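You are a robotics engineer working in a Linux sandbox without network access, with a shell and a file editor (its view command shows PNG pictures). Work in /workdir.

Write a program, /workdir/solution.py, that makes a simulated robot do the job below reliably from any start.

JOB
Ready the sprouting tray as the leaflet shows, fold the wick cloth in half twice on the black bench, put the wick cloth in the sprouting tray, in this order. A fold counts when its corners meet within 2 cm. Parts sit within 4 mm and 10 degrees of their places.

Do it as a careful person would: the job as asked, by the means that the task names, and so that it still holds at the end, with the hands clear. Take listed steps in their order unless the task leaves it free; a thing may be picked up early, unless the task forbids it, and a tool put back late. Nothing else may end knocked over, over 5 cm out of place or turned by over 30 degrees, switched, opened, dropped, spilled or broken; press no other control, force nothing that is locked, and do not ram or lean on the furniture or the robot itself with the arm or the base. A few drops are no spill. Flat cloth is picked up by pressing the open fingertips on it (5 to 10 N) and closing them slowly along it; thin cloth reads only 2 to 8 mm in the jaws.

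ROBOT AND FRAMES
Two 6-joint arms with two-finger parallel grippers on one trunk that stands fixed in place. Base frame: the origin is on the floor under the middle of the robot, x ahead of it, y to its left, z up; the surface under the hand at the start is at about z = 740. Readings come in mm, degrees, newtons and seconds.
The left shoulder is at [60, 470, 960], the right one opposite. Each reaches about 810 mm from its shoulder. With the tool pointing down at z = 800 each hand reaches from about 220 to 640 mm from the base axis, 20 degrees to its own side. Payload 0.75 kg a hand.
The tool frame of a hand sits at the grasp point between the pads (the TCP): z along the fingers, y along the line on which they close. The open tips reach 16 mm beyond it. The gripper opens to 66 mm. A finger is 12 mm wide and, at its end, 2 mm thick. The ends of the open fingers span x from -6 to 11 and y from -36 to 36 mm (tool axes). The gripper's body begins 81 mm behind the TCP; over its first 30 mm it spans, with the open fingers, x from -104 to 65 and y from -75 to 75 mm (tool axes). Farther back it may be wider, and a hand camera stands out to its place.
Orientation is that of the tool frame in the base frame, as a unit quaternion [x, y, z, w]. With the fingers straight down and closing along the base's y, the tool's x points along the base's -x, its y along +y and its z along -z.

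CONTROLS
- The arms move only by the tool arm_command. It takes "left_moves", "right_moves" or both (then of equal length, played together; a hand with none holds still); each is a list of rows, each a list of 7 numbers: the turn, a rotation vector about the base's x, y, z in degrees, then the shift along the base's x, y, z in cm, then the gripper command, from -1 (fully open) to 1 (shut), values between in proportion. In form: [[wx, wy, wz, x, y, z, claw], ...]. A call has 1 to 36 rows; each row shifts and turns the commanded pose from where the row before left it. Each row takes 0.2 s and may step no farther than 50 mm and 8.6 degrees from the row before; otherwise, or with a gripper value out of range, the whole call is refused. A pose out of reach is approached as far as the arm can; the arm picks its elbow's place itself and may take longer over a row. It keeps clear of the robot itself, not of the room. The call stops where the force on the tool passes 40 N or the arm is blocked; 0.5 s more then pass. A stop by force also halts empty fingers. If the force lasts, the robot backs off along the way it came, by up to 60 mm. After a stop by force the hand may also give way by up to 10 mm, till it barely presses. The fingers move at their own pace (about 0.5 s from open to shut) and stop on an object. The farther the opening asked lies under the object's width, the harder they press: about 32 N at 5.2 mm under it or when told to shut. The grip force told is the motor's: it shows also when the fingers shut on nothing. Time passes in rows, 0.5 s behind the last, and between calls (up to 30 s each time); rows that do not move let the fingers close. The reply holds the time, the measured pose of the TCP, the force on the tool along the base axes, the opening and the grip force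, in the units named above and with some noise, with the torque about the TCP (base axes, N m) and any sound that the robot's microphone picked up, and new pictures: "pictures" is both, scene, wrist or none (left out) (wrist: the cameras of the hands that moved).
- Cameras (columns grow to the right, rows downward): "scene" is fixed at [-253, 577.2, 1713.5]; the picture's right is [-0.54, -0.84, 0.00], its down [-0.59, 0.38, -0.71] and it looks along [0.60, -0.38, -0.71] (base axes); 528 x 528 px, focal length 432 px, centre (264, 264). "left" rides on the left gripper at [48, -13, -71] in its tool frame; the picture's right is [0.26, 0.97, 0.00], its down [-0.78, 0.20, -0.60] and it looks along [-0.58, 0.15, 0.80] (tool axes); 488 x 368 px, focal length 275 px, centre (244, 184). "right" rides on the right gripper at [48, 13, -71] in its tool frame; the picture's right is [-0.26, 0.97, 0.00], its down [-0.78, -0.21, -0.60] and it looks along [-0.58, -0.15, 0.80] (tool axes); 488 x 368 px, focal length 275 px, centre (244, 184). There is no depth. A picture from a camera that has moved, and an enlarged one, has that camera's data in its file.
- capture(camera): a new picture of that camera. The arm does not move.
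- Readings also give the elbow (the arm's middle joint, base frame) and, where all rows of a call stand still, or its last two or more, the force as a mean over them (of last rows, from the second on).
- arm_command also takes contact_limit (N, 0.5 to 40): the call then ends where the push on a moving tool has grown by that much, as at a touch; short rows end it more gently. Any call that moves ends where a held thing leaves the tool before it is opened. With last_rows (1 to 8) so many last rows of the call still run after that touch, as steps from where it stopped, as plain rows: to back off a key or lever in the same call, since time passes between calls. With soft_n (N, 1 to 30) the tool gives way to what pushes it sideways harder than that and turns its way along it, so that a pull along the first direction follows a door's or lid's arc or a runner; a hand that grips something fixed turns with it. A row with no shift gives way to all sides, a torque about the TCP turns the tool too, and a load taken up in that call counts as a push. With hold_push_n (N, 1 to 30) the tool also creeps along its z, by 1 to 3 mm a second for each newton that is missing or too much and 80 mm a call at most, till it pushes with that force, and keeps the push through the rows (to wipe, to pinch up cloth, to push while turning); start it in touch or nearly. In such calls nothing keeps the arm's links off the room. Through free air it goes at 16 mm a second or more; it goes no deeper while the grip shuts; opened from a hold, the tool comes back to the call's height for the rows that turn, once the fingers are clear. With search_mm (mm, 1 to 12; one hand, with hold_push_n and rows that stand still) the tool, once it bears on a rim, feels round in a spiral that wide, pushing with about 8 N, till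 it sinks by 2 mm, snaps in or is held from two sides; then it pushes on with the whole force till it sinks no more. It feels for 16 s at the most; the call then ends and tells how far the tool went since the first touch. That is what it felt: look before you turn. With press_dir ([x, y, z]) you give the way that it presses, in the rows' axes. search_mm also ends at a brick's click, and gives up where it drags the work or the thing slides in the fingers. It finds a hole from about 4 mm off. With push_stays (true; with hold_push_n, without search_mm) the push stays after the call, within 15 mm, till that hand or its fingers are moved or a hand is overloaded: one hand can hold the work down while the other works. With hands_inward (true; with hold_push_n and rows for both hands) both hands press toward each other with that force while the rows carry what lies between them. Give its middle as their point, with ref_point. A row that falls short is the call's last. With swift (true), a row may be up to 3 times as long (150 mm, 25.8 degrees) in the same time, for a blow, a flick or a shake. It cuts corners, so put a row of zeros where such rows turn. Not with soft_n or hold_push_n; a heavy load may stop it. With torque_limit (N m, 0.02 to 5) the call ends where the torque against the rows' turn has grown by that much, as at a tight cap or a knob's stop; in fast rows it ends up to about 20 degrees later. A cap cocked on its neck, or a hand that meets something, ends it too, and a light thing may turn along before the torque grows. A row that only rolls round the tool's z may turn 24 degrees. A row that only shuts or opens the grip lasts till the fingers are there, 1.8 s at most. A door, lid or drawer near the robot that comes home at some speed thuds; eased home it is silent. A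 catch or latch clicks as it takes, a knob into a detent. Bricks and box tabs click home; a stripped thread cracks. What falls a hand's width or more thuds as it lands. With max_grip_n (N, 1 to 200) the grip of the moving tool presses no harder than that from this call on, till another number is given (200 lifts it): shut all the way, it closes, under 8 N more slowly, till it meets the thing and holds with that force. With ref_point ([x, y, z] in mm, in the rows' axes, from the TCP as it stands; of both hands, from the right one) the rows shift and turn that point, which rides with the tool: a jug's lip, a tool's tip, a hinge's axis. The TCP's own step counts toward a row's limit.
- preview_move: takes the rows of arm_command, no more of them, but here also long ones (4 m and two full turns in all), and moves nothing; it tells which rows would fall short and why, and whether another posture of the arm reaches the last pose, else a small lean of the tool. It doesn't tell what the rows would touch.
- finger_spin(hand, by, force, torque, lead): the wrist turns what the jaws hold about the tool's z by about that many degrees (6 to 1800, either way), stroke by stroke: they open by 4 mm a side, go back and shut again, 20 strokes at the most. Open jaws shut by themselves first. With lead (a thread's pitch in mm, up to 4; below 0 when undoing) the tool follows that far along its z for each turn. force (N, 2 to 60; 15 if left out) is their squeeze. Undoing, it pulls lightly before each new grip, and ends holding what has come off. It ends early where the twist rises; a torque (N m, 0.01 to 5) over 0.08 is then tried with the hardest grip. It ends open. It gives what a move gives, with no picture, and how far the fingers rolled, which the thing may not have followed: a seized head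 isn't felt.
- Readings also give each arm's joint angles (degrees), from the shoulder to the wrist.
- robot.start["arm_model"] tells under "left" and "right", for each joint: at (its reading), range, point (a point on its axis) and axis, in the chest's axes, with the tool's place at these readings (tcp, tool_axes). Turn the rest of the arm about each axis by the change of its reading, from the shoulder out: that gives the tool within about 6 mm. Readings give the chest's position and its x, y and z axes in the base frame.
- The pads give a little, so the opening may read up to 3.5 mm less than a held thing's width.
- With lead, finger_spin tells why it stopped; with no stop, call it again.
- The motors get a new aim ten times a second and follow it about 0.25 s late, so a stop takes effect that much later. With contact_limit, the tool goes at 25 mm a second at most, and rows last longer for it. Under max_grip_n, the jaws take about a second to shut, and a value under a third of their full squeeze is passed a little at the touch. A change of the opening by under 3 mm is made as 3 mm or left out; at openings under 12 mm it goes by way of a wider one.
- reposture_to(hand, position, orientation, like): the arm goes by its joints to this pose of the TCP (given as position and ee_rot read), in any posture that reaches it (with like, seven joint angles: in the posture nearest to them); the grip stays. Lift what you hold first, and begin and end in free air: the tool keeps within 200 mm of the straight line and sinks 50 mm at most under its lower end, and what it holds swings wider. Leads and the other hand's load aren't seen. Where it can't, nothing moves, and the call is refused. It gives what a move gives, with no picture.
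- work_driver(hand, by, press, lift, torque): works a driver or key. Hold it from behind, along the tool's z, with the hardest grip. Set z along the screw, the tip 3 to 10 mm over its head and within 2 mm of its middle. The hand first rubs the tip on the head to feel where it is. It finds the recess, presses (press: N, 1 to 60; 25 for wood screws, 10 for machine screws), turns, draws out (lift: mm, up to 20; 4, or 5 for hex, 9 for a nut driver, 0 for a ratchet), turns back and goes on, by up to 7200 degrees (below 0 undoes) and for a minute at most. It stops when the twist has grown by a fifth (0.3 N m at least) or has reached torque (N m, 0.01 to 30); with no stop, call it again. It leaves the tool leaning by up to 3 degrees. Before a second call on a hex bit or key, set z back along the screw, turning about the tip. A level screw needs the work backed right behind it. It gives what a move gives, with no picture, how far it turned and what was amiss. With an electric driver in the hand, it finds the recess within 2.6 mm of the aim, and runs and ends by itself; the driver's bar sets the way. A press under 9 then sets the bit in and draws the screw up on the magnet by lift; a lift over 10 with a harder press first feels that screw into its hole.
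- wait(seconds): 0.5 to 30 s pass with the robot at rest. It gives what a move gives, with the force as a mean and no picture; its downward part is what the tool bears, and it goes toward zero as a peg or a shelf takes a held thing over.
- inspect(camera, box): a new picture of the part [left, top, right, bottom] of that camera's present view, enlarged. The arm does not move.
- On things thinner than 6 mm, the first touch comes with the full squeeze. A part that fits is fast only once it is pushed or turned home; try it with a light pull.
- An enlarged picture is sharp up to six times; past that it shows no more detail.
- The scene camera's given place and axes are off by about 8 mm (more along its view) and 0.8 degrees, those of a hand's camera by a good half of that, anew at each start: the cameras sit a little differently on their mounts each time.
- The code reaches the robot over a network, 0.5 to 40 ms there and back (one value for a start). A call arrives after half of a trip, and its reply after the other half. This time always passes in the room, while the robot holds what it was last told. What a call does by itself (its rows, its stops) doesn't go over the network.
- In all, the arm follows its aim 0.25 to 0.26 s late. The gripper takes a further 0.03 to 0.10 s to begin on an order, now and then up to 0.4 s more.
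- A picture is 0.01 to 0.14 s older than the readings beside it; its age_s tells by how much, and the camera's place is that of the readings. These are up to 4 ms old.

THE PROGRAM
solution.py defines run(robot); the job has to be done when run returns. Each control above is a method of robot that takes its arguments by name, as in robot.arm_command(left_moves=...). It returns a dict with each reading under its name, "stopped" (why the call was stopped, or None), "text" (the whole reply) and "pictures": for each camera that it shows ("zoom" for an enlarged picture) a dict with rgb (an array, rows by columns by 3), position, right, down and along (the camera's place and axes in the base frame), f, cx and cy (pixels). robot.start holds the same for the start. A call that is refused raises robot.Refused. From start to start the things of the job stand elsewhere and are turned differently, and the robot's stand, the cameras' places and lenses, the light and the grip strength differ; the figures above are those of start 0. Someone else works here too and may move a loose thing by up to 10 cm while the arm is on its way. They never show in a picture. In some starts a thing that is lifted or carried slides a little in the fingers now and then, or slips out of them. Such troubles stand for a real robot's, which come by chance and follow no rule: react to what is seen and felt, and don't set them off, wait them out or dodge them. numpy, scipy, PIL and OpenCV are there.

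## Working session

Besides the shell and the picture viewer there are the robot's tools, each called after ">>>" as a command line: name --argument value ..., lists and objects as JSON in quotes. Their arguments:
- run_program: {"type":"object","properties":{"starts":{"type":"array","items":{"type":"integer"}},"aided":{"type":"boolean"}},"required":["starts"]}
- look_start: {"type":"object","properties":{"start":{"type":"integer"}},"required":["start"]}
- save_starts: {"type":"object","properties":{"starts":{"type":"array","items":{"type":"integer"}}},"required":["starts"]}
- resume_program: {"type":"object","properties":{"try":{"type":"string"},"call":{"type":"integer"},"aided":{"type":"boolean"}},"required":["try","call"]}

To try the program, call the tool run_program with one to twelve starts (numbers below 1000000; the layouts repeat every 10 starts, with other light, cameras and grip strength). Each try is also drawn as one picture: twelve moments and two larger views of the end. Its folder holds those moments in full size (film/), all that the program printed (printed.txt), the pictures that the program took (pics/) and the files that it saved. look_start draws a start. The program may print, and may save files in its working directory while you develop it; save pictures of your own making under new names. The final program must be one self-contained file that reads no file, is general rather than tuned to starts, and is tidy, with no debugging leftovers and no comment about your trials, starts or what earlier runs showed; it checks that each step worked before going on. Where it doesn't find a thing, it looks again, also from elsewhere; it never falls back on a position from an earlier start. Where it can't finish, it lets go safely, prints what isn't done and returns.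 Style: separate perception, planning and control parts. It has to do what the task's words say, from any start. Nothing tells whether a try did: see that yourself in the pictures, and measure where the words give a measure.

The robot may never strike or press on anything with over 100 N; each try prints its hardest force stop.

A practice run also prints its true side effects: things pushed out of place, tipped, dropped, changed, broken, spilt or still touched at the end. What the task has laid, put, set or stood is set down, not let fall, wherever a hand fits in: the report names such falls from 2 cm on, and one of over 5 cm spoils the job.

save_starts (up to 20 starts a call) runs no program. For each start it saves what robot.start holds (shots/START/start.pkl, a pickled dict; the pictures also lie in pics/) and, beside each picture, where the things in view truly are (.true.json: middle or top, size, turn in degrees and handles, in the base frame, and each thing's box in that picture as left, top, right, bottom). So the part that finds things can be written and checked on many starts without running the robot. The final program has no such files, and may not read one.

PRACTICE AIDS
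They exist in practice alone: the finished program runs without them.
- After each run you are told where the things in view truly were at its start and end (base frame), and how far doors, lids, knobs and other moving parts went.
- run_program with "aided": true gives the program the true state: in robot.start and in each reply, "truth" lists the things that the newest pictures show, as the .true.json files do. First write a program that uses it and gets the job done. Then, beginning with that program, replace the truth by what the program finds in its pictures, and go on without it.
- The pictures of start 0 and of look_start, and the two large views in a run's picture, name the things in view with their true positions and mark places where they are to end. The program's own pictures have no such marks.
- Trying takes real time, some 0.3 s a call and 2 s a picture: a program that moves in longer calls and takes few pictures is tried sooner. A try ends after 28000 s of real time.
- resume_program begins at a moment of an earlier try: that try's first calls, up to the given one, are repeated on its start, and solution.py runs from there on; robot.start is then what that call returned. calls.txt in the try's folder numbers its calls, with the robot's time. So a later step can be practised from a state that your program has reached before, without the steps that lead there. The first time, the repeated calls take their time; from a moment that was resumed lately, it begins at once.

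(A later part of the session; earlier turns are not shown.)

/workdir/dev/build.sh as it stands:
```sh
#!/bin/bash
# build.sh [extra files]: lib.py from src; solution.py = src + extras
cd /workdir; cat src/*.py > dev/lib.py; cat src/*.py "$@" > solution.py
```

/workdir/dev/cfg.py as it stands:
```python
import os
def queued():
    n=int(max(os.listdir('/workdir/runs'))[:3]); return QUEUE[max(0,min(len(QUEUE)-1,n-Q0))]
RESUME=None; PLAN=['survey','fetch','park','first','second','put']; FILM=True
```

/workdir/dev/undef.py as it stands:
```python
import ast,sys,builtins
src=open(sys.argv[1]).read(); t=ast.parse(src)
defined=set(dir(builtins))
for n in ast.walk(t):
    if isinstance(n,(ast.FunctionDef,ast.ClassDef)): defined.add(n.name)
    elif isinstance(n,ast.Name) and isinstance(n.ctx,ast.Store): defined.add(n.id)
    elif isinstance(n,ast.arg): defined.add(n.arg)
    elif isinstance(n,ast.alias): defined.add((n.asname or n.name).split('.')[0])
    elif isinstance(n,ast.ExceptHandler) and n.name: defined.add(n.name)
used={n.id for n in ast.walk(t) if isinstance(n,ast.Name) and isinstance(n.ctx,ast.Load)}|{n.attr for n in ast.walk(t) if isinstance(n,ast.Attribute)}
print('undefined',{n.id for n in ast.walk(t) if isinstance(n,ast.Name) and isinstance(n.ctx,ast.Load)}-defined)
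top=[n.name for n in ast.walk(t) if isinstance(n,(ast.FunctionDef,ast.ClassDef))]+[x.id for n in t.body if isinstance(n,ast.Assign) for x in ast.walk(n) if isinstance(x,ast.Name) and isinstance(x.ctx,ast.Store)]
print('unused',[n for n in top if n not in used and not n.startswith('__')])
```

```bash
cd /workdir; cat src/80_cloth.py
```

```text
# ============================================================================
# The job: folding the cloth and laying it in the tray
# ============================================================================

PINCH_OPENING = 46.0
PINCH_PUSH = 8.0
FOLD_PUSH = 15.0        # on four layers, which then do not slide on each other
SLIDE_PUSH = 8.0
CREASE_PULL = 10.0      # how much farther apart the hands are sent than they pinched, to keep the crease taut
HOLDS_CLOTH = 0.5       # the least opening of jaws with cloth in them
OVERHANG = 24.0         # of the cloth over the bench's edge, where the fingers can take it by its faces
FLAP_LEAN = 40.0


def check_cloth_held(hands):
    if any(hand.opening < HOLDS_CLOTH for hand in hands):
        raise Dropped("the wick cloth slipped out of the fingers")


def move_cloth(body, routes, taut=True):
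    """Move the hands that hold the cloth, and make sure that they got there with it."""
    stopped = body.move(routes, STEADY, pressing=taut)
    note("moved", *(difference(hand.pose, poses[-1]) for hand, poses in routes.items()))
    check_cloth_held(routes)
    if stopped:
        raise Trouble(f"a hand with the wick cloth was stopped ({stopped})")


def find_bench_edge(hand):
    """The x of the bench's edge next to the robot."""
    for x, y in ((310, 240), (260, 300), (380, 200)):
        hand.move(*over(hand, aimed([x, hand.sign * y, 900.0], -90.0 * hand.sign, 0.0)))
        edge = sight_bench_edge(hand.look(), [x - 25.0, hand.sign * (y - 20.0)], 45.0, 60.0)
        if edge is not None:
            return edge
    raise Trouble("the bench's edge was not found")


def find_open_cloth(body, cloth):
    """Each hand looks at the cloth from over its own side of it. Returns the cloth and the hands' pictures."""
    hands = list(body.hands.values())
    elsewhere = [[-90, 0, 0], [90, 90, 0], [0, -180, 0]]
    for hand in hands:
        hand.aperture = PINCH_OPENING
    for _ in range(6):
        lookouts = {hand: cloth.pose @ aimed([0.0, hand.sign * (OPEN[1] / 2 + 25), 190.0], -90.0 * hand.sign, 0.0)
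                    for hand in hands}
        body.move({hand: over(hand, within_reach(hand, pose)) for hand, pose in lookouts.items()})
        pictures = {hand: hand.look() for hand in hands}
        found, share = sight_cloth(list(pictures.values()), cloth, 130.0, 45.0)
        note("cloth", found.middle, yaw_of(found.pose), share)
        if share > 0.75:
            near = np.abs(difference(found.pose, cloth.pose) / [25, 25, 25, 10, 10, 10]).max() < 1.0
            cloth = Cloth(level_frame(found.middle, (yaw_of(found.pose) + 45.0) % 90.0 - 45.0), OPEN)
            if near:
                return cloth, pictures
        elif elsewhere:
            cloth = Cloth(shifted(cloth.pose, elsewhere.pop(0)), OPEN)
        else:
            break
    raise Trouble("the wick cloth was not found lying flat")


def corner_place(picture, corner, span):
    """Where a corner is by this picture, else where it is believed to be."""
    place = sight_corner(picture, corner, span)
    note("  corner", corner[:3, 3], place)
    return corner[:3, 3] if place is None else place


def side_grip(hand, cloth, picture):
    """The pose in which a hand pinches the middle of the edge on its own side."""
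    cloth, _ = sight_cloth([picture], cloth, 20.0, 4.0)
    near, far = (corner_place(picture, cloth.corner(along, hand.sign), 18.0) for along in (-1, 1))
    inward = heading(azimuth_of(far - near) - 90.0 * hand.sign)
    hem = sight_hem(picture, (near + far) / 2, inward, 14.0)
    note("  hem", hem)
    return eased(hand, aimed(hem + 10.0 * inward + UP, azimuth_of(inward), 0.0), -inward, 20.0)


def hover(body, cloth, grips):
    """Bring the hands over their grips. Returns their pictures from there, or None if the cloth has been moved."""
    body.move({hand: [shifted(pose, UP * 40)] for hand, pose in grips.items()})
    pictures = [hand.look() for hand in grips]
    note("in place", outline_share(pictures, cloth))
    return pictures if outline_share(pictures, cloth) > 0.5 else None


def pinch_up(body, grips, push):
    """Pinch the flat cloth with each hand in its pose. Returns whether they all have it."""
    body.move({hand: [shifted(pose, UP * 12)] for hand, pose in grips.items()}, SLOW)
    for hand, pose in grips.items():
        hand.settle(shifted(pose, UP * 10), level=1.5, height=4.0)
    body.move({hand: [pose] for hand, pose in grips.items()}, SLOW)
    note("down", *(difference(hand.pose, pose)[:3] for hand, pose in grips.items()))
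    body.pinch(list(grips), push)
    note("pinched", *((difference(hand.pose, pose)[:3], hand.opening) for hand, pose in grips.items()))
    if any(hand.opening < HOLDS_CLOTH for hand in grips):
        let_go(body, list(grips))
        return False
    return True


def let_go(body, hands, rise=70.0):
    body.set_openings({hand: 24.0 for hand in hands})
    body.move({hand: [within_reach(hand, shifted(hand.pose, UP * rise))] for hand in hands}, 2 * SLOW)


def find_folded_cloth(body, cloth):
    """The right hand looks for the folded cloth from over where it should be, then from elsewhere."""
    left, right = body.hands.values()
    for hand in (left, right):
        hand.aperture, hand.model.rise = FULL_OPENING, 0.0
    height = 90.0 + 0.55 * cloth.size[0]
    for span, azimuth, back, up in ((45, 10, 70, height), (130, 45, 130, 290), (130, 90, 150, 260), (130, 0, 60, 290)):
        lookout = within_reach(right, aimed(cloth.middle - back * heading(azimuth) + up * UP, azimuth, 0.0))
        body.move({left: over(left, rest_pose(left)), right: over(right, lookout, 860.0)})
        picture = right.look()
        found, share = sight_cloth([picture], cloth, span, 12.0 + span / 4)
        note("folded", found.middle, yaw_of(found.pose), share)
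        if share > 0.65:
            return by_far_end(picture, found) if cloth.size == HALVED else found
    raise Trouble("the wick cloth was not found lying neatly folded")


def crease_pose(hand, crease, length, roll):
    """The hand at its end of the crease, whose frame lies at the right end, with the fingers rolled toward the hems."""
    end = aimed([0.0, length * (hand.sign > 0), 0.0], -90.0 * hand.sign, 0.0)
    return eased(hand, crease @ leaned(end, [0.0, -roll, 0.0]), [0, hand.sign, 0], 20.0)


def press_on_cloth(hand, pose):
    """Set the open fingertips on the cloth from above, and lean on it till the hand's load is taken away."""
    hand.move(pose, speed=SLOW)
    hand.load = -SLIDE_PUSH
    hand.body.follow({hand: [hand.pose] * 2}, pressing=True)
    note("pressed", difference(hand.pose, pose), hand.force)


def swing_halved(body, pivot, length):
    """The right hand keeps its pinch while the left one presses on the other end and draws it to the bench's edge."""
    left, right = body.hands.values()
    touch = aimed([62.0, length - 55.0, 3.0], -90.0, 0.0)
    creases = [level_frame(pivot + [22 * (done ** 2 - 1), 9 * (1 - done), 0], 20 + 67 * done)
               for done in np.linspace(0, 1, 7)]
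    left.set_opening(24.0)
    left.move(backed(left.pose, 30.0), shifted(creases[0] @ touch, UP * 35), speed=FAST, opening=PINCH_OPENING)
    press_on_cloth(left, creases[0] @ touch)
    body.move({left: [within_reach(left, crease @ touch) for crease in creases[1:]],
               right: [crease_pose(right, shifted(crease, UP * (20 - 1.5 * index)), length, 36 - 4 * index)
                       for index, crease in enumerate(creases[1:])]}, STEADY, pressing=True)
    note("swung", right.tip, left.tip, carry(creases[-1] @ touch, FINGERTIP), left.force)
    note("film", (500, -20, 770))
    left.load = 0.0
    right.set_opening(24.0)
    body.move({left: [backed(left.pose, 50.0)], right: [backed(right.pose, 50.0)]}, 2 * SLOW)


def fold_first(body, cloth, corner):
    """Lift the cloth by the middles of two edges, so that its halves hang together, and lay it down doubled.

    The fingers roll as it is laid, or the lower half would come out short. It is then swung round on the bench till
    the crease is on the right and two of its corners are at the given place. Returns where it should lie.
    """
    left, right = hands = list(body.hands.values())
    for _ in range(4):
        cloth, pictures = find_open_cloth(body, cloth)
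        grips = {hand: side_grip(hand, cloth, picture) for hand, picture in pictures.items()}
        if hover(body, cloth, grips) and pinch_up(body, grips, PINCH_PUSH):
            break
    else:
        raise Trouble("the wick cloth could not be pinched up")
    length, yaw = np.linalg.norm(left.tip - right.tip) + CREASE_PULL, azimuth_of(left.tip - right.tip) - 90.0
    pivot = np.array([corner[0] + length - 7.0, corner[1] - 145.0, CLOTH_Z])

    def holding(hand, offset, turn, roll):
        return crease_pose(hand, level_frame(pivot + offset, turn), length, roll)

    lifting = [(right.tip - pivot + UP * 60, yaw, 0), ([50, 45, 160], 10, 30), ([120, 58, 155], 20, 62)]
    laying = [([106, 53, 128], 20, 62), ([62, 38, 85], 20, 62), ([18, 22, 45], 20, 55), ([-22, 9, 22], 20, 40)]
    for path in (lifting, laying):
        move_cloth(body, {hand: [holding(hand, *stage) for stage in path] for hand in hands})
        note("film", (500, -20, 770))
    swing_halved(body, pivot, length)
    return Cloth(level_frame(pivot + [12.0 - length / 2, 68.0, 0.0], -3.0), HALVED)


def slide_cloth(hand, corner, goal, bench_edge):
    """Press the open fingertips on the folded cloth, and slide its near left corner from one frame to another."""
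    touch = level_frame([0, 0, 0], 45.0) @ aimed([max(OVERHANG, bench_edge - corner[0, 3]) + 30.0, -52.0, 3.0], 0.0, 0.0)
    start, end = (eased(hand, pose @ touch, (pose @ touch)[:3, 0], 25.0) for pose in (corner, goal))
    hand.aperture = PINCH_OPENING
    hand.move(*over(hand, shifted(start, UP * 35), 820.0))
    press_on_cloth(hand, start)
    end = shifted(end, goal[:3, :3] @ corner[:3, :3].T @ (hand.tip - carry(start, FINGERTIP)) * [1, 1, 0])
    hand.move(end, speed=12.0, pressing=True)
    note("slid", difference(hand.pose, end), hand.force)
    lag = (carry(end, FINGERTIP) - hand.tip) * [1, 1, 0]
    if abs(lag[0]) > 2.0:
        hand.move(shifted(end, lag), speed=SLOW, pressing=True)
        note("slid", difference(hand.pose, end), hand.force)
    hand.body.follow({hand: [hand.pose] * 2}, pressing=True)
    hand.load = 0.0
    hand.shift(UP * 30, SLOW)


def flap_pose(hand, point, spin, lean=FLAP_LEAN, tilt=0.0):
    """The hand reaches in from its side of the cloth, rolled about its own axis by the spin."""
    return eased(hand, leaned(aimed(point, hand.sign * spin, tilt), [-hand.sign * lean, 0, 0]), [-1, 0, 0], 5.0)


def feel_bench(body, poses):
    """Each leaning hand touches the bench under its pose with its lower fingertip, which shows how high it truly is."""
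    def clearance(hand, pose):
        return min(carry(pose, FINGERTIP + [0.0, sign * (hand.aperture / 2 + 1.5), 0.0])[2] for sign in (1, -1)) - BENCH_Z

    body.move({hand: [shifted(pose, -UP * (clearance(hand, pose) + 5.0))] for hand, pose in poses.items()}, SLOW,
              pressing=True)
    for hand in poses:
        hand.load = -5.0
    note("  touch", *((clearance(hand, hand.pose), hand.force[2]) for hand in poses))
    body.follow({hand: [hand.pose] * 2 for hand in poses}, pressing=True)
    note("  touch", *((clearance(hand, hand.pose), hand.force[2]) for hand in poses))
    for hand in poses:
        hand.load = 0.0
        hand.model.rise -= clearance(hand, hand.pose)


def measure_overhang(body, cloth, bench_edge):
    """Each hand looks at its near corner from close by. Returns where each corner is and how far it overhangs."""
    corners = {hand: cloth.corner(-1, hand.sign) for hand in body.hands.values()}
    routes = {}
    for hand, corner in corners.items():
        hand.aperture = 52.0
        beside = [bench_edge + 24.0, corner[1, 3] + hand.sign * 20.0, BENCH_Z + 38.0]
        routes[hand] = over(hand, flap_pose(hand, beside, 0.0), 850.0)
        routes[hand][1] = shifted(routes[hand][1], [0, hand.sign * 110.0, 0])
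    body.move(routes)
    feel_bench(body, {hand: route[-1] for hand, route in routes.items()})
    body.move({hand: [shifted(hand.pose, UP * 15), flap_pose(hand, corner[:3, 3] + [16.0, hand.sign * 30.0, 48.0], 0.0)]
               for hand, corner in corners.items()}, STEADY)
    places, overhangs = {}, {}
    for hand, corner in corners.items():
        picture = hand.look()
        place = sight_corner(picture, corner, 24.0)
        if place is not None:
            edge = sight_bench_edge(picture, [bench_edge, place[1] + hand.sign * 25.0], 18.0, 36.0) or bench_edge
            side = sight_hem(picture, np.array([edge + 18.0, place[1], CLOTH_Z]), heading(-90.0 * hand.sign), 16.0)
            places[hand], overhangs[hand] = np.r_[place[0], side[1:]], edge - place[0]
            note("  overhang", hand.side, place, edge, side, overhangs[hand])
    return places, overhangs


def edge_grip(hand, place, overhang):
    """The pose from which a hand closes on an overhanging corner.

    The lower finger goes as deep as the corner droops, and as near to the bench's edge as its taper lets it.
    The left hand's corner is one of loose layers; the right hand's is on a crease.
    """
    bite, depth = (26.0, 15.5) if hand.sign > 0 else (22.0, 14.5)
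    depth += np.clip(overhang - OVERHANG, -4.0, 7.0)
    point = [place[0] + overhang - 1.17 * depth + 6.0, place[1] - hand.sign * bite, BENCH_Z + 19.0 - depth]
    for lean, tilt in ((42.0, 3.0), (42.0, 0.0), (42.0, -3.0), (42.0, -6.0), (36.0, -8.0)):
        pose = flap_pose(hand, point, 0.0, lean, tilt)
        if hand.can_follow(shifted(pose, [-11.0, hand.sign * 30.0, -3.0])):
            break
    note("  lean", lean, tilt)
    return pose


def take_overhang(body, places, overhangs):
    """Each hand takes its overhanging corner by the faces. Returns whether they all have it."""
    grips = {hand: edge_grip(hand, place, overhangs[hand]) for hand, place in places.items()}

    def go(speed, *offsets, **options):
        body.move({hand: [shifted(pose, [-back, hand.sign * out, up]) for back, out, up in offsets]
                   for hand, pose in grips.items()}, speed, **options)

    go(1.5 * SLOW, (9, 30, 32), (9, 30, 2))
    go(SLOW, (7, 2, 0), (0, 0, 0), pressing=True)
    note("at", *(difference(hand.pose, pose)[:3] for hand, pose in grips.items()), look=grips)
    touching = {hand: hand.pose for hand in grips}
    body.move({hand: [shifted(pose, [0, hand.sign * 10.0, 0])] for hand, pose in touching.items()}, 4.0, opening=16.0)
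    note("half", *(difference(hand.pose, pose)[:3] for hand, pose in grips.items()), look=grips)
    body.move({hand: [shifted(pose, [5, hand.sign, 3])] for hand, pose in touching.items()}, 4.0)
    note("in", *(difference(hand.pose, pose)[:3] for hand, pose in grips.items()), look=grips)
    body.set_openings({hand: SHUT for hand in grips})
    note("closed", *((hand.tip, hand.opening) for hand, pose in grips.items()), look=grips)
    if all(hand.opening > 2 * HOLDS_CLOTH for hand in grips):
        return True
    body.set_openings({hand: 40.0 for hand in grips})
    go(1.5 * SLOW, (9, 34, 2), (9, 34, 60))
    return False


def take_at_edge(body, cloth, bench_edge, side):
    """Slide the halved cloth till its near end overhangs the bench's edge, and take it there by its corners.

    side is the y to which its left side is brought if it has to go far. Returns the cloth and the corners' places.
    """
    left, right = body.hands.values()
    for _ in range(7):
        cloth = find_folded_cloth(body, cloth)
        corner, goal = cloth.corner(-1, 1), level_frame([bench_edge - OVERHANG, side, CLOTH_Z], -47.0)
        note("by length", bench_edge - corner[0, 3])
        if 12.0 < bench_edge - corner[0, 3] < 34.0 and abs(yaw_of(cloth.pose)) < 10.0 and abs(corner[1, 3] - side) < 45.0:
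            places, overhangs = measure_overhang(body, cloth, bench_edge)
            if len(places) == 2 and 18.0 < overhangs[left] < 31.0 and 15.0 < overhangs[right] < 38.0:
                if take_overhang(body, places, overhangs):
                    return cloth, places
                continue
            if len(places) == 2:
                corner = level_frame(places[left], azimuth_of(places[right] - places[left]) + 45.0)
                goal = level_frame(places[left] + [overhangs[left] - OVERHANG, 0, 0], -45.0)
            left.move(*over(left, rest_pose(left)))
        slide_cloth(right, corner, goal, bench_edge)
        cloth = Cloth(goal @ inverse(cloth.corner(-1, 1)) @ cloth.pose, cloth.size)
    raise Trouble("the wick cloth could not be taken at the bench's edge")


def turn_flap(body, cloth, corners):
    """Carry the held end of the halved cloth over onto its other end and let it go. Returns that end's corners.

    The flap is laid a little long, because it creeps back when the cloth is drawn into the tray.
    """
    left, right = hands = list(body.hands.values())
    along, across = cloth.pose[:3, :2].T
    starts = {hand: hand.tip for hand in hands}
    far = {hand: corners[hand] + along * HALVED[0] for hand in hands}
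    beyond, aside = {left: 2.0, right: 5.0}, {left: -3.0, right: 12.0}

    def swung(hand, angle):
        forward = (far[hand] + corners[hand] - 2 * starts[hand]) @ along + beyond[hand]
        travel = forward * along + (far[hand] - corners[hand]) @ across * across
        travel[2] = BENCH_Z + 23.0 - starts[hand][2]
        slack = min(angle / 30.0, 1.0) * aside[hand] * across
        point = starts[hand] + slack + travel * (1 - np.cos(np.radians(angle))) / 2
        spin = np.interp(angle, (0, 90, 130, 160, 180), (0, 85, 138, 150, 153))
        lean = np.interp(angle, (0, 60, 95, 130, 180), (FLAP_LEAN, 62, 62, FLAP_LEAN, 46))
        return flap_pose(hand, point + UP * 110 * np.sin(np.radians(angle)), spin, lean)

    move_cloth(body, {hand: [swung(hand, angle) for angle in (2, *range(15, 130, 15), 130)] for hand in hands})
    drift = np.zeros(3)
    for hand in hands:
        corner = level_frame(far[hand] + drift, yaw_of(cloth.corner(1, hand.sign)))
        seen = corner_place(hand.look(), corner, 25.0)
        far[hand], drift = seen, seen - far[hand]
    move_cloth(body, {hand: [swung(hand, angle) for angle in (145, 162, 171, 180)] for hand in hands})
    note("landed", *((hand.tip, carry(swung(hand, 180), FINGERTIP)) for hand in hands), look=hands)
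    body.set_openings({hand: 14.0 for hand in hands})
    note("opened", *(hand.tip for hand in hands), look=hands)
    body.move({hand: [shifted(backed(hand.pose, 32.0), [0, hand.sign * 6.0, 0])] for hand in hands}, SLOW, opening=40.0)
    note("backed", *(hand.tip for hand in hands), look=hands)
    body.move({hand: [shifted(hand.pose, [-15, 0, 70]), shifted(hand.pose, [-70, hand.sign * 90, 120])]
               for hand in hands})
    return far


def fold_second(body, cloth, bench_edge, side):
    """Take the halved cloth's near end at the bench's edge and turn it over. Returns the quartered cloth."""
    cloth, corners = take_at_edge(body, cloth, bench_edge, side)
    middle = np.mean(list(turn_flap(body, cloth, corners).values()), 0) - cloth.pose[:3, 0] * QUARTERED[0] / 2
    return Cloth(level_frame(middle, yaw_of(cloth.pose)), QUARTERED)


def basin_of(tray):
    return tray.pose @ level_frame([-131.5, 0.0, 4.0], 0.0)


def fold_grip(hand, cloth, fold):
    """The pose in which a hand pinches the quartered cloth's fold: one fingertip beside it, the other on the layers."""
    azimuth = yaw_of(cloth.pose) - 90.0
    toward = heading(azimuth + 180.0 * (abs(wrap(azimuth - bearing(hand, fold))) < 90.0))
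    return eased(hand, aimed(fold + 2.0 * UP, azimuth, 0.0), toward, 20.0)


def pinch_fold(hand, cloth, bite):
    """Pinch the quartered cloth at the middle of its fold, that deep. Returns whether the hand has it."""
    along = cloth.pose[:3, 0]
    fold = carry(cloth.pose, [-QUARTERED[0] / 2, -12.0, 0.0])
    hand.aperture = PINCH_OPENING
    pictures = hover(hand.body, cloth, {hand: fold_grip(hand, cloth, fold)})
    if pictures is None:
        return False
    fold = sight_hem(pictures[0], fold, along, 16.0) + (bite - PINCH_OPENING / 2) * along
    note("  fold", fold)
    return pinch_up(hand.body, {hand: fold_grip(hand, cloth, fold)}, FOLD_PUSH)


def draw_into_basin(hand, basin, tray_moved):
    """Draw the cloth by its fold over the left rim into the basin, but not into a tray that has been moved."""
    start, gate = carry(inverse(basin), hand.tip), np.array([6.0, 165.0])

    def drawing(x, y, height):
        return eased(hand, basin @ aimed([x, y, height], 0.0, 0.0), [-1, -0.5, 0])

    if start[1] > 230.0:
        move_cloth(hand.body, {hand: [shifted(hand.pose, [0, -6, 8]), drawing(*(0.55 * start[:2] + 0.45 * gate), 24),
                                      drawing(*gate, 58)]}, taut=False)
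        note("gate", hand.tip, look=[hand])
    if tray_moved():
        hand.shift([0.0, 30.0, CLOTH_Z + 6.0 - hand.tip[2]])
        return
    route = [drawing(gate[0], y, height) for y, height in ((130, 60), (80, 58), (20, 32), (-25, 12)) if y < start[1] - 10]
    move_cloth(hand.body, {hand: [shifted(hand.pose, UP * 5), *route, drawing(gate[0], -60.0, 7.0)]}, taut=False)


def put_in_tray(body, cloth, tray, watch):
    """Pinch the quartered cloth by its fold, lay it in the tray's basin and see that it lies there."""
    hand = body.hands["right"]
    for attempt in range(6):
        cloth = find_folded_cloth(body, cloth)
        if watch.tray_moved():
            watch.find_tray(hand)
            continue
        miss = carry(inverse(basin_of(tray)), cloth.middle)[:2]
        note("laid", miss, yaw_of(cloth.pose) - yaw_of(basin_of(tray)))
        if np.abs(miss).max() < 40.0:
            return
        if pinch_fold(hand, cloth, 23.0 + 1.5 * attempt):
            note("held", hand.tip, look=[hand])
            with suppress(Dropped):
                draw_into_basin(hand, basin_of(tray), watch.tray_moved)
            trailing = unit(hand.pose[:3, 1] * [1, 1, 0])
            cloth = Cloth(level_frame(np.r_[hand.tip[:2], CLOTH_Z] + 55.0 * trailing, azimuth_of(trailing)), QUARTERED)
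            hand.set_opening(40.0, 3)
            hand.shift(UP * 70.0, 2 * SLOW)
    raise Trouble("the wick cloth does not lie within the tray")


class Watch:
    """Keeps the fixed camera on the tray while the hands are busy elsewhere."""

    def __init__(self, body, tray):
        self.body, self.tray = body, tray
        self.seen = np.uint8(0)
        self.alarm = False
        self.reset()

    def reset(self):
        self.tray_moved()
        self.alarm = False

    def tray_moved(self):
        """Whether the tray's green has shown up, since the last reset, where it had not been."""
        picture = Picture(self.body.call("capture", camera="scene")["pictures"]["scene"])
        green = colour_mask(picture, "green").astype(np.uint8)
        note("new green", covered_area(picture, green > self.seen, basin_of(self.tray)[:3, 3], 210.0))
        self.alarm |= covered_area(picture, green > self.seen, basin_of(self.tray)[:3, 3], 210.0) > 2000.0
        self.seen = self.seen | cv2.dilate(green, np.ones((5, 5)))
        return self.alarm

    def find_tray(self, hand):
        search(hand, self.tray)
        hand.move(*over(hand, rest_pose(hand)))
        self.reset()
```

```bash
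cd /workdir; sed -i "s/^RESUME=None; PLAN=.*/RESUME=None; PLAN=[]; FILM=True/" dev/cfg.py; dev/build.sh dev/debug.py dev/cfg.py; python3 dev/undef.py solution.py; cat dev/debug.py; cat src/70_parts.py
```

```text
undefined {'QUEUE', 'Q0'}
unused ['run', 'truth', 'run', 'queued', 'queued']


# ---- development harness
import pickle, traceback, io, sys, time
np.set_printoptions(precision=1, suppress=True, linewidth=200)
LOG=[]; STATE={}
def note(*words,look=()):
    for hand in look: hand.look()
    if words[0]=='film':
        if FILM:
            r=STATE['robot']; p=Picture(r.start['pictures']['scene']); X=np.array(words[1] if len(words)>1 else (420,-50,770),float); c=p.project(X); h=230*p.scale_at(X)
            r.inspect(camera='scene',box=[int(c[0]-h),int(c[1]-h),int(c[0]+h),int(c[1]+h)])
        return
    with open('notes.txt','a') as f:
        f.write('[%d %.0fs] '%(len(LOG)-1+STATE.get('base',0),STATE.get('t',0))+' '.join(('%.2f'%w if isinstance(w,(float,np.floating)) else str(w)) for w in words)+'\n')
def truth(name):
    return STATE.get('truth',{}).get(name)
class Logged:
    def __init__(s,r):
        s._r=r; s.start=r.start; s.Refused=r.Refused; LOG.append(('start',{},r.start))
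    def __getattr__(s,n):
        def f(**k):
            o=getattr(s._r,n)(**k); LOG.append((n,k,o)); STATE['t']=o.get('time_s',STATE.get('t',0))
            if o.get('stopped'): note('   stop:',o['stopped'][:110])
            for l in o['text'].split('\n'):
                if 'sound' in l or 'heard' in l or 'short' in l: note('   text:',l[:160])
            for t in o.get('truth',[]): STATE.setdefault('truth',{})[t['name']+(' top' if 'top' in t else '')]=t
            for t in o.get('truth',[]):
                if t['name']=='wick cloth' and o.get('pictures'):
                    c=np.array(t['own_corners']); line='   TRUE %s top %d open %.2f spread %.0f'%(str(c.astype(int).tolist()).replace(' ',''),t['top_z'],t['lies_open'],np.linalg.norm(c[:,None,:2]-c[:,:2],axis=-1).max())
                    if line!=STATE.get('line'): STATE['line']=line; note(line)
            return o
        return f
def _flat(x,memo):
    if id(x) in memo: return memo[id(x)]
    if isinstance(x,Logged): return None
    if type(x).__name__ in('Job','Body','Hand','ArmModel','Holder','Socket','Cloth','Watch'):
        d=memo[id(x)]={'__class__':type(x).__name__}
        d.update({k:_flat(v,memo) for k,v in vars(x).items() if k!='body' or type(x).__name__!='Holder'}); return d
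    if isinstance(x,(list,tuple)): return [_flat(v,memo) for v in x]
    if isinstance(x,dict): return {k:_flat(v,memo) for k,v in x.items()}
    return x if isinstance(x,(np.ndarray,float,int,str,bool,np.generic)) else None
def _restore(x,d,seen):
    if id(x) in seen: return
    seen.add(id(x))
    for k,v in d.items():
        if k=='__class__' or v is None: continue
        if k=='watch':
            w=x.watch=Watch.__new__(Watch); w.body,w.tray,w.seen,w.alarm=x.body,x.tray,v['seen'],False; continue
        cur=getattr(x,k,None)
        if isinstance(v,dict) and '__class__' in v and k!='cloth':
            if cur is None: cur=globals()[v['__class__']].__new__(globals()[v['__class__']]); setattr(x,k,cur)
            _restore(cur,v,seen)
        elif k=='sockets':
            for a,b in zip(cur,v): a.filled=b['filled']
        elif k=='cloth': x.cloth=Cloth(v['pose'],tuple(v['size']))
        elif k=='hands':
            for n in v: _restore(cur[n],v[n],seen)
        else: setattr(x,k,v)
def run(robot):
    robot=STATE['robot']=Logged(robot)
    try:
        if RESUME:
            now=robot.start
            first,base,saved=pickle.load(open('/workdir/runs/%s/ck_%s.pkl'%RESUME,'rb'))
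            robot.start=first; job=Job(robot); _restore(job,saved,set()); STATE['base']=base
            LOG[0]=('start',{},first)
            if globals().get('ADHOC'):
                for h in job.body.hands.values(): h.strain=np.zeros(6); h.slack=np.zeros(6); h.sag=np.zeros(6); h.read(now); h.aperture=SHUT if h.opening<8 else h.opening
            if job.watch is None and job.bench_edge: job.watch=Watch(job.body,job.tray)
        else: job=Job(robot); first=robot.start
        steps=dict(zip('survey fetch feeder1 feeder2 red purple stake park first second put return'.split(),[s for _,s in job.steps()]))
        for name in PLAN or list(steps):
            note('==',name)
            steps[name]() if name in steps else globals()[name](job)
            note('film'); pickle.dump((first,len(LOG)-1+STATE.get('base',0),_flat(job,{})),open('ck_%s.pkl'%name,'wb'))
            note('== done',name,{h.side:h.model.errors for h in job.body.hands.values()} if name=='survey' else '')
        if not PLAN: job.clear_hands()
    except Exception: print(traceback.format_exc()[-900:])
    finally: pickle.dump(LOG,open('log.pkl','wb'))

import os
def queued():
    n=int(max(os.listdir('/workdir/runs'))[:3]); return QUEUE[max(0,min(len(QUEUE)-1,n-Q0))]
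# ============================================================================
# The job: readying the tray
# ============================================================================

RACK_WEIGHT, RACK_WIDTH, RACK_GRIP_Z = 5.5, 48.0, 10.0
CLOSE_UP = (130, 0, 358, 230)       # the window of a hand's picture that shows a held part and what is under it
IN_PLACE = 12.0                     # a thing seen farther than this from where it was believed is looked at again


class Dropped(Trouble):
    """What the hand held has slipped out of it."""


def search(hand, holder, calibrated=True, others=tuple):
    """Look for the tray or the rack from one place after another, and note where it is.

    others() gives the solids that may hide it.
    """
    spots = [(560, 240), (560, 400), (560, 80), (420, 240), (420, 400), (420, 80), (660, 300), (560, 540)]
    if hand.side == "right":
        spots = [(590, 400), (560, 250), (560, 540), (420, 400), (420, 250), (500, 80), (420, 540), (680, 400)]
    spots = [np.array([x, hand.sign * y, BENCH_Z]) for x, y in spots]
    if holder.pose is not None:
        spots.insert(0, holder.pose[:3, 3])
    for spot in spots:
        hand.move(*over(hand, view_pose(hand, spot, bearing(hand, spot) * 0.6, 0.0, (-130, 0, 270))))
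        sighting = sight_holder(hand.look(), holder, calibrated, others(), anywhere=True)
        if sighting:
            holder.pose = sighting.pose
            return sighting
    raise Trouble(f"the {holder.name} was not found")


def calibrate(body, pairs):
    """Each hand looks at its holder from several sides, which shows the errors of its readings."""
    views = [(0, 4, (-35, 0, 150)), (42, 22, (-10, 0, 135)), (0, 30, (-15, 0, 135)), (-42, 22, (-10, 0, 135)),
             (-20, 0, (-20, 0, 130))]
    for _ in range(3):
        sightings = {hand: [search(hand, holder, False)] for hand, holder in pairs.items()}
        for turn, tilt, offset in views:
            points = {hand: carry(holder.pose, UP * SOCKET_TOP) for hand, holder in pairs.items()}
            body.move({hand: [view_pose(hand, point, bearing(hand, point) + turn, tilt, offset)]
                       for hand, point in points.items()})
            for hand, holder in pairs.items():
                sighting = sight_holder(hand.look(), holder, False)
                if sighting:
                    sightings[hand].append(sighting)
                    holder.pose = sighting.pose
        for hand, holder in list(pairs.items()):
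            holder.pose, misfit = hand.model.calibrate(sightings[hand])
            note("calibrated", hand.side, len(sightings[hand]), hand.model.errors, misfit, holder.pose[:3, 3])
            if misfit is not None:
                del pairs[hand]
        if not pairs:
            return
    raise Trouble("the hands' views of the tray and the rack do not agree")


def align_arms(body, place, mismatches):
    """Swivel both arms' models till they agree on a place, which the left hand twice saw off by a mismatch.

    Mismatches that differ mean that the thing was moved in between. Returns the change to what each hand has seen.
    """
    if np.linalg.norm(mismatches[0] - mismatches[1]) < 10.0:
        mismatch = np.mean(mismatches, 0)
    else:
        mismatch = min(mismatches, key=np.linalg.norm)
    hands = list(body.hands.values())
    levers = np.array([hand.sign * np.cross(UP, place - hand.model.shoulder)[:2] for hand in hands]).T
    angles = np.degrees(np.linalg.solve(levers, -mismatch[:2])) * (np.linalg.norm(mismatch) < 50.0)
    note("aligned", *mismatches, angles)
    return [hand.model.swivel(angle) for hand, angle in zip(hands, angles)]


def locate(holder, picture, others=()):
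    """Note the holder's pose by a picture. Returns how far it is from where it was believed; inf if not seen."""
    sighting = sight_holder(picture, holder, others=others)
    if sighting is None:
        note("  locate", holder.name, "failed")
        return np.inf
    step = difference(sighting.pose, holder.pose)
    note("  locate", holder.name, step, sighting.matched, sighting.share)
    holder.pose = sighting.pose
    return max(np.linalg.norm(step[:3]), 2.0 * abs(step[5]))


def close_in(hand, holder, lookout):
    """Go to the pose lookout() and look, till the holder is where it was believed."""
    for _ in range(4):
        hand.move(*over(hand, lookout(), TRAVEL_Z - 60))
        moved = locate(holder, hand.look())
        if moved < IN_PLACE:
            return
        if moved == np.inf:
            search(hand, holder)
    raise Trouble(f"the {holder.name} could not be kept in view")


def grip_rack(hand, rack, place):
    """Grip the rack by its middle, in a way that reaches the place too. Returns whether the hand has it."""
    def grip():
        spots = [(carry(pose, [4, 0, RACK_GRIP_Z]), yaw_of(pose)) for pose in (rack.pose, place)]
        return rack.pose @ aimed([4.0, 0.0, RACK_GRIP_Z], 0.0, easy_tilt(hand, spots, 8.0, 19.0))

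    hand.aperture = FULL_OPENING
    close_in(hand, rack, lambda: backed(grip(), 110.0))
    hand.move(shifted(grip(), UP * 60), shifted(grip(), UP * 26))
    if locate(rack, hand.look()) > IN_PLACE:
        return False
    hand.settle(shifted(grip(), UP * 24), level=3.0, height=5.0)
    hand.move(grip(), speed=SLOW)
    hand.settle(grip(), level=2.5, height=3.0)
    hand.set_opening(SHUT, 3)
    note("rack gripped", hand.opening, difference(hand.pose, grip()))
    return abs(hand.opening - RACK_WIDTH) < 4.0


def carry_rack(hand, rack, place):
    """Carry the gripped rack just clear of the bench and set it down, or as far as it stays in the fingers."""
    held = inverse(hand.pose) @ rack.pose
    down = place @ inverse(held)
    for pose, speed, load in ((shifted(hand.pose, UP * 20), SLOW, RACK_WEIGHT), (shifted(down, UP * 18), STEADY, RACK_WEIGHT),
                              (shifted(down, UP * 4), SLOW, RACK_WEIGHT), (down, SLOW, 0.0)):
        hand.load = load
        stopped = hand.move(pose, speed=speed)
        note("rack", difference(hand.pose, pose), hand.force, hand.opening)
        if stopped or hand.opening < RACK_WIDTH - 6.0:
            hand.load = 0.0
            hand.shift(UP * (down[2, 3] - hand.pose[2, 3]) * (hand.opening > RACK_WIDTH - 6.0), SLOW)
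            break
    pose = hand.pose @ held
    rack.pose = level_frame([*pose[:2, 3], BENCH_Z], yaw_of(pose))


def move_rack(hand, rack, place):
    """Bring the rack to a new pose. Returns where it was taken from."""
    origin = None
    for _ in range(5):
        if grip_rack(hand, rack, place):
            origin = rack.pose if origin is None else origin
            carry_rack(hand, rack, place)
        if hand.aperture == SHUT:
            hand.set_opening(FULL_OPENING, 3)
        hand.move(within_reach(hand, shifted(hand.pose, UP * 60)), within_reach(hand, backed(hand.pose, 130.0)))
        if locate(rack, hand.look()) == np.inf:
            search(hand, rack)
        miss = difference(rack.pose, place)
        if origin is not None and np.linalg.norm(miss[:3]) < 20.0 and abs(miss[5]) < 8.0:
            return origin
    raise Trouble("the socket block could not be moved")


class HeldPart:
    """A part in the fingers, with its pose in the tool frame."""

    def __init__(self, hand, kind, pose):
        self.hand, self.kind = hand, kind
        self.in_hand = inverse(hand.pose) @ pose

    @property
    def pose(self):
        return self.hand.pose @ self.in_hand

    def solids(self):
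        return [solid.placed(self.pose) for solid in self.kind.solids]

    def tool_for(self, pose):
        return pose @ inverse(self.in_hand)

    def check(self):
        if self.hand.opening < self.kind.width - 8.0:
            raise Dropped(f"the {self.kind.name} slipped out of the fingers")

    def move(self, *poses, speed=FAST):
        self.hand.move(*(within_reach(self.hand, self.tool_for(pose)) for pose in poses), speed=speed)
        self.check()

    def measure(self, picture):
        """Note how it lies in the fingers now."""
        sighting = sight_held(picture, self.kind, self.pose)
        note("  held", sighting and (difference(sighting.pose, self.pose), sighting.matched, round(sighting.share, 2)))
        if sighting:
            self.in_hand = inverse(picture.tool) @ sighting.pose


def part_grip(hand, kind, seats, turn):
    """The tool's pose in the part's frame, with which the hand reaches it in each of the seats."""
    spots = [(carry(seat, UP * (kind.grip_height + 15)), yaw_of(seat) + turn) for seat in seats]
    return aimed(UP * kind.grip_height, turn, easy_tilt(hand, spots, 24.0 if turn else 16.0, 32.0, PAD), PAD)


def release_part(hand, kind):
    hand.set_opening(kind.width + 9.0, 2)
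    hand.move(backed(hand.pose, kind.height - kind.grip_height + 22.0), backed(hand.pose, 80), speed=STEADY)


def take_part(hand, holder, socket, destination, turn):
    """Draw a part out of a socket, in a grip that will reach the destination."""
    kind = socket.kind

    def goal():
        seat = holder.pose @ socket.seat
        return seat @ part_grip(hand, kind, (seat, destination), turn)

    for _ in range(4):
        hand.aperture = kind.width + 18.0
        close_in(hand, holder, lambda: shifted(backed(goal(), 90.0), holder.pose[:3, 0] * -0.4 * max(socket.at[0], 0.0)))
        hand.move(backed(goal(), kind.height - kind.grip_height + 20.0))
        moved = locate(holder, hand.look(CLOSE_UP))
        if (locate(holder, hand.look()) if moved == np.inf else moved) > IN_PLACE:
            hand.move(backed(hand.pose, 50.0))
            continue
        hand.move(goal(), speed=SLOW)
        hand.settle(goal(), PAD)
        note(kind.name, "at", difference(hand.pose, goal()))
        if np.linalg.norm(carry(hand.pose, PAD) - carry(goal(), PAD)) < 6.0:
            hand.set_opening(SHUT, 3)
            note(kind.name, "gripped", hand.opening, difference(hand.pose, goal()))
            if -4.5 < hand.opening - kind.width < 1.5:
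                part = HeldPart(hand, kind, holder.pose @ socket.seat)
                socket.filled = False
                part.move(shifted(part.pose, UP * 32), speed=SLOW)
                part.measure(hand.look(CLOSE_UP))
                return part
        release_part(hand, kind)
    raise Trouble(f"the {kind.name} could not be gripped")


def bring_over(part, holder, socket):
    """Carry a held part to well over a socket, till that is seen where it was believed."""
    for _ in range(4):
        lookout = shifted(holder.pose @ socket.seat, UP * 90 - heading(yaw_of(holder.pose)) * 8)
        part.move(shifted(part.pose, UP * max(lookout[2, 3] - part.pose[2, 3], 0.0)), lookout)
        picture = part.hand.look()
        part.measure(picture)
        moved = locate(holder, picture, part.solids())
        if moved < IN_PLACE:
            return
        if moved == np.inf:
            search(part.hand, holder, others=part.solids)
            part.check()
    raise Trouble(f"the {holder.name} could not be kept in view")


def insert_part(part, holder, socket):
    """Bring a held part over a socket and push it home. Returns whether it went in."""
    hand = part.hand

    def above(height):
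        return shifted(holder.pose @ socket.seat, UP * height)

    def height():
        return part.pose[2, 3] - above(0)[2, 3]

    bring_over(part, holder, socket)
    for attempt in range(6):
        part.move(above(28), speed=STEADY)
        picture = hand.look(CLOSE_UP)
        part.measure(picture)
        moved = locate(holder, picture, part.solids())
        if moved > IN_PLACE and (moved < np.inf or attempt % 2 == 0):
            bring_over(part, holder, socket)
            continue
        hand.settle(part.tool_for(above(24)), part.in_hand[:3, 3], 0.8, 2.5)
        note("hover", difference(part.pose, above(24)))
        for aim, reached in ((11, 15.5), (5, 15.5), (-2, 2.5), (-10, 2.5)):
            if height() > reached and (aim > 0 or height() < 15.5):
                hand.shift(above(aim)[:3, 3] - part.pose[:3, 3], SLOW, pressing=True)
                note("  down", difference(part.pose, above(0)), hand.force)
                part.check()
        if height() < 3.5:
            hand.shift(np.zeros(3))
            return True
        hand.shift(UP * (28 - height()), SLOW)
    return False


def seat_error(hand, holder, socket):
    """How far a part is from sitting right in a socket, as a share of what may pass; inf if it is not seen there."""
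    picture = hand.look(CLOSE_UP)
    socket.filled = True
    locate(holder, picture)
    socket.filled = False
    seat = holder.pose @ socket.seat
    sighting = sight_seated(picture, socket.kind, seat, holder.placed_solids())
    note("seated", sighting and (difference(sighting.pose, seat), sighting.matched, round(sighting.share, 2)))
    socket.filled = sighting is not None
    return np.abs(difference(sighting.pose, seat) / [3.0, 3.0, 3.2, 7.0, 7.0, 7.0]).max() if sighting else np.inf


def find_standing_part(hand, places):
    """Look into sockets from several sides. Returns the holder and socket in which a part is, and its seat error."""
    for turn in (0.0, 35.0):
        for holder, socket in places:
            def lookout():
                point = carry(holder.pose @ socket.seat, UP * socket.kind.mark_height)
                return view_pose(hand, point, yaw_of(holder.pose) + turn, 20.0, (0, 0, 110))

            hand.aperture = FULL_OPENING
            close_in(hand, holder, lookout)
            error = seat_error(hand, holder, socket)
            if error < np.inf:
                return holder, socket, error
    raise Trouble(f"the {places[0][1].kind.name} is neither in the tray nor in the socket block")


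def fit_part(hand, rack, slot, tray, socket, turn):
    """Move a part from its slot in the rack to its socket in the tray, and see that it sits there."""
    holder, place = rack, slot
    for _ in range(4):
        error = np.inf
        try:
            part = take_part(hand, holder, place, tray.pose @ socket.seat, turn)
            inserted = insert_part(part, tray, socket)
            if not inserted and not insert_part(part, rack, slot):
                break
            release_part(hand, slot.kind)
            holder, place = (tray, socket) if inserted else (rack, slot)
            error = seat_error(hand, holder, place)
        except Dropped:
            note("dropped", hand.pose[:3, 3])
            release_part(hand, slot.kind)
        if error == np.inf:
            holder, place, error = find_standing_part(hand, [(tray, socket), (rack, slot)])
        if place is socket and error < 1.0:
            return
    raise Trouble(f"the {slot.kind.name} could not be seated in the tray")
```

>>> run_program --starts '[0]' --aided true

```text
start 0: the program ran to its end; ended at 421 s after 282 calls; force stops 0; side effects: none; picture: runs/096_start0/film.png
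truly, at the start (base frame, mm): sprouting tray middle [499.0, -375.0, 753.0], turned -83.0 degrees; drip feeder middle [655.0, 222.0, 789.0], turned -88.0 degrees; dial thermometer middle [463.0, 215.0, 769.0], turned -88.0 degrees; name stake middle [559.0, 219.0, 774.0], turned -88.0 degrees; moisture meter middle [511.0, 217.0, 769.0], turned -88.0 degrees; drip feeder middle [607.0, 220.0, 789.0], turned -88.0 degrees; wick cloth middle [486.0, -56.0, 740.0], its own corners [[325.0, 97.0, 741.0], [333.0, -206.0, 741.0], [637.0, -203.0, 741.0], [629.0, 99.0, 741.0]], 100% lying open; black bench top [615.0, -95.0, 740.0], turned -90.0 degrees; sprouting tray top [477.0, -378.0, 744.0], turned -83.0 degrees; leaflet middle [811.0, -233.0, 873.0], turned -82.0 degrees
truly, at the end (base frame, mm): sprouting tray middle [506.0, -376.0, 753.0], turned -82.0 degrees; drip feeder middle [602.0, -271.0, 789.0], turned -79.0 degrees; dial thermometer middle [609.0, -317.0, 769.0], turned -83.0 degrees; name stake middle [615.0, -362.0, 774.0], turned -81.0 degrees; moisture meter middle [621.0, -407.0, 769.0], turned -79.0 degrees; drip feeder middle [627.0, -453.0, 789.0], turned -83.0 degrees; wick cloth middle [407.0, -16.0, 742.0], its own corners [[255.0, 64.0, 741.0], [552.0, 48.0, 741.0], [556.0, 47.0, 741.0], [259.0, 60.0, 742.0]], 51% lying open; black bench top [615.0, -95.0, 740.0], turned -90.0 degrees; sprouting tray top [484.0, -379.0, 744.0], turned -82.0 degrees; socket block middle [532.0, 333.0, 753.0], turned -89.0 degrees
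Traceback (most recent call last):
  File "solution.py", line 2183, in run
    steps[name]() if name in steps else globals()[name](job)
    ~~~~~~~~~~~^^
  File "solution.py", line 2076, in fold_again
    self.cloth = fold_second(self.body, self.cloth, self.bench_edge, self.fold_side())
                 ~~~~~~~~~~~^^^^^^^^^^^^^^^^^^^^^^^^^^^^^^^^^^^^^^^^^^^^^^^^^^^^^^^^^^
  File "solution.py", line 1915, in fold_second
    cloth, corners = take_at_edge(body, cloth, bench_edge, side)
                     ~~~~~~~~~~~~^^^^^^^^^^^^^^^^^^^^^^^^^^^^^^^
  File "solution.py", line 1872, in take_at_edge
    raise Trouble("the wick cloth could not be taken at the bench's edge")
<run_path>.Trouble: the wick cloth could not be taken at the bench's edge
```

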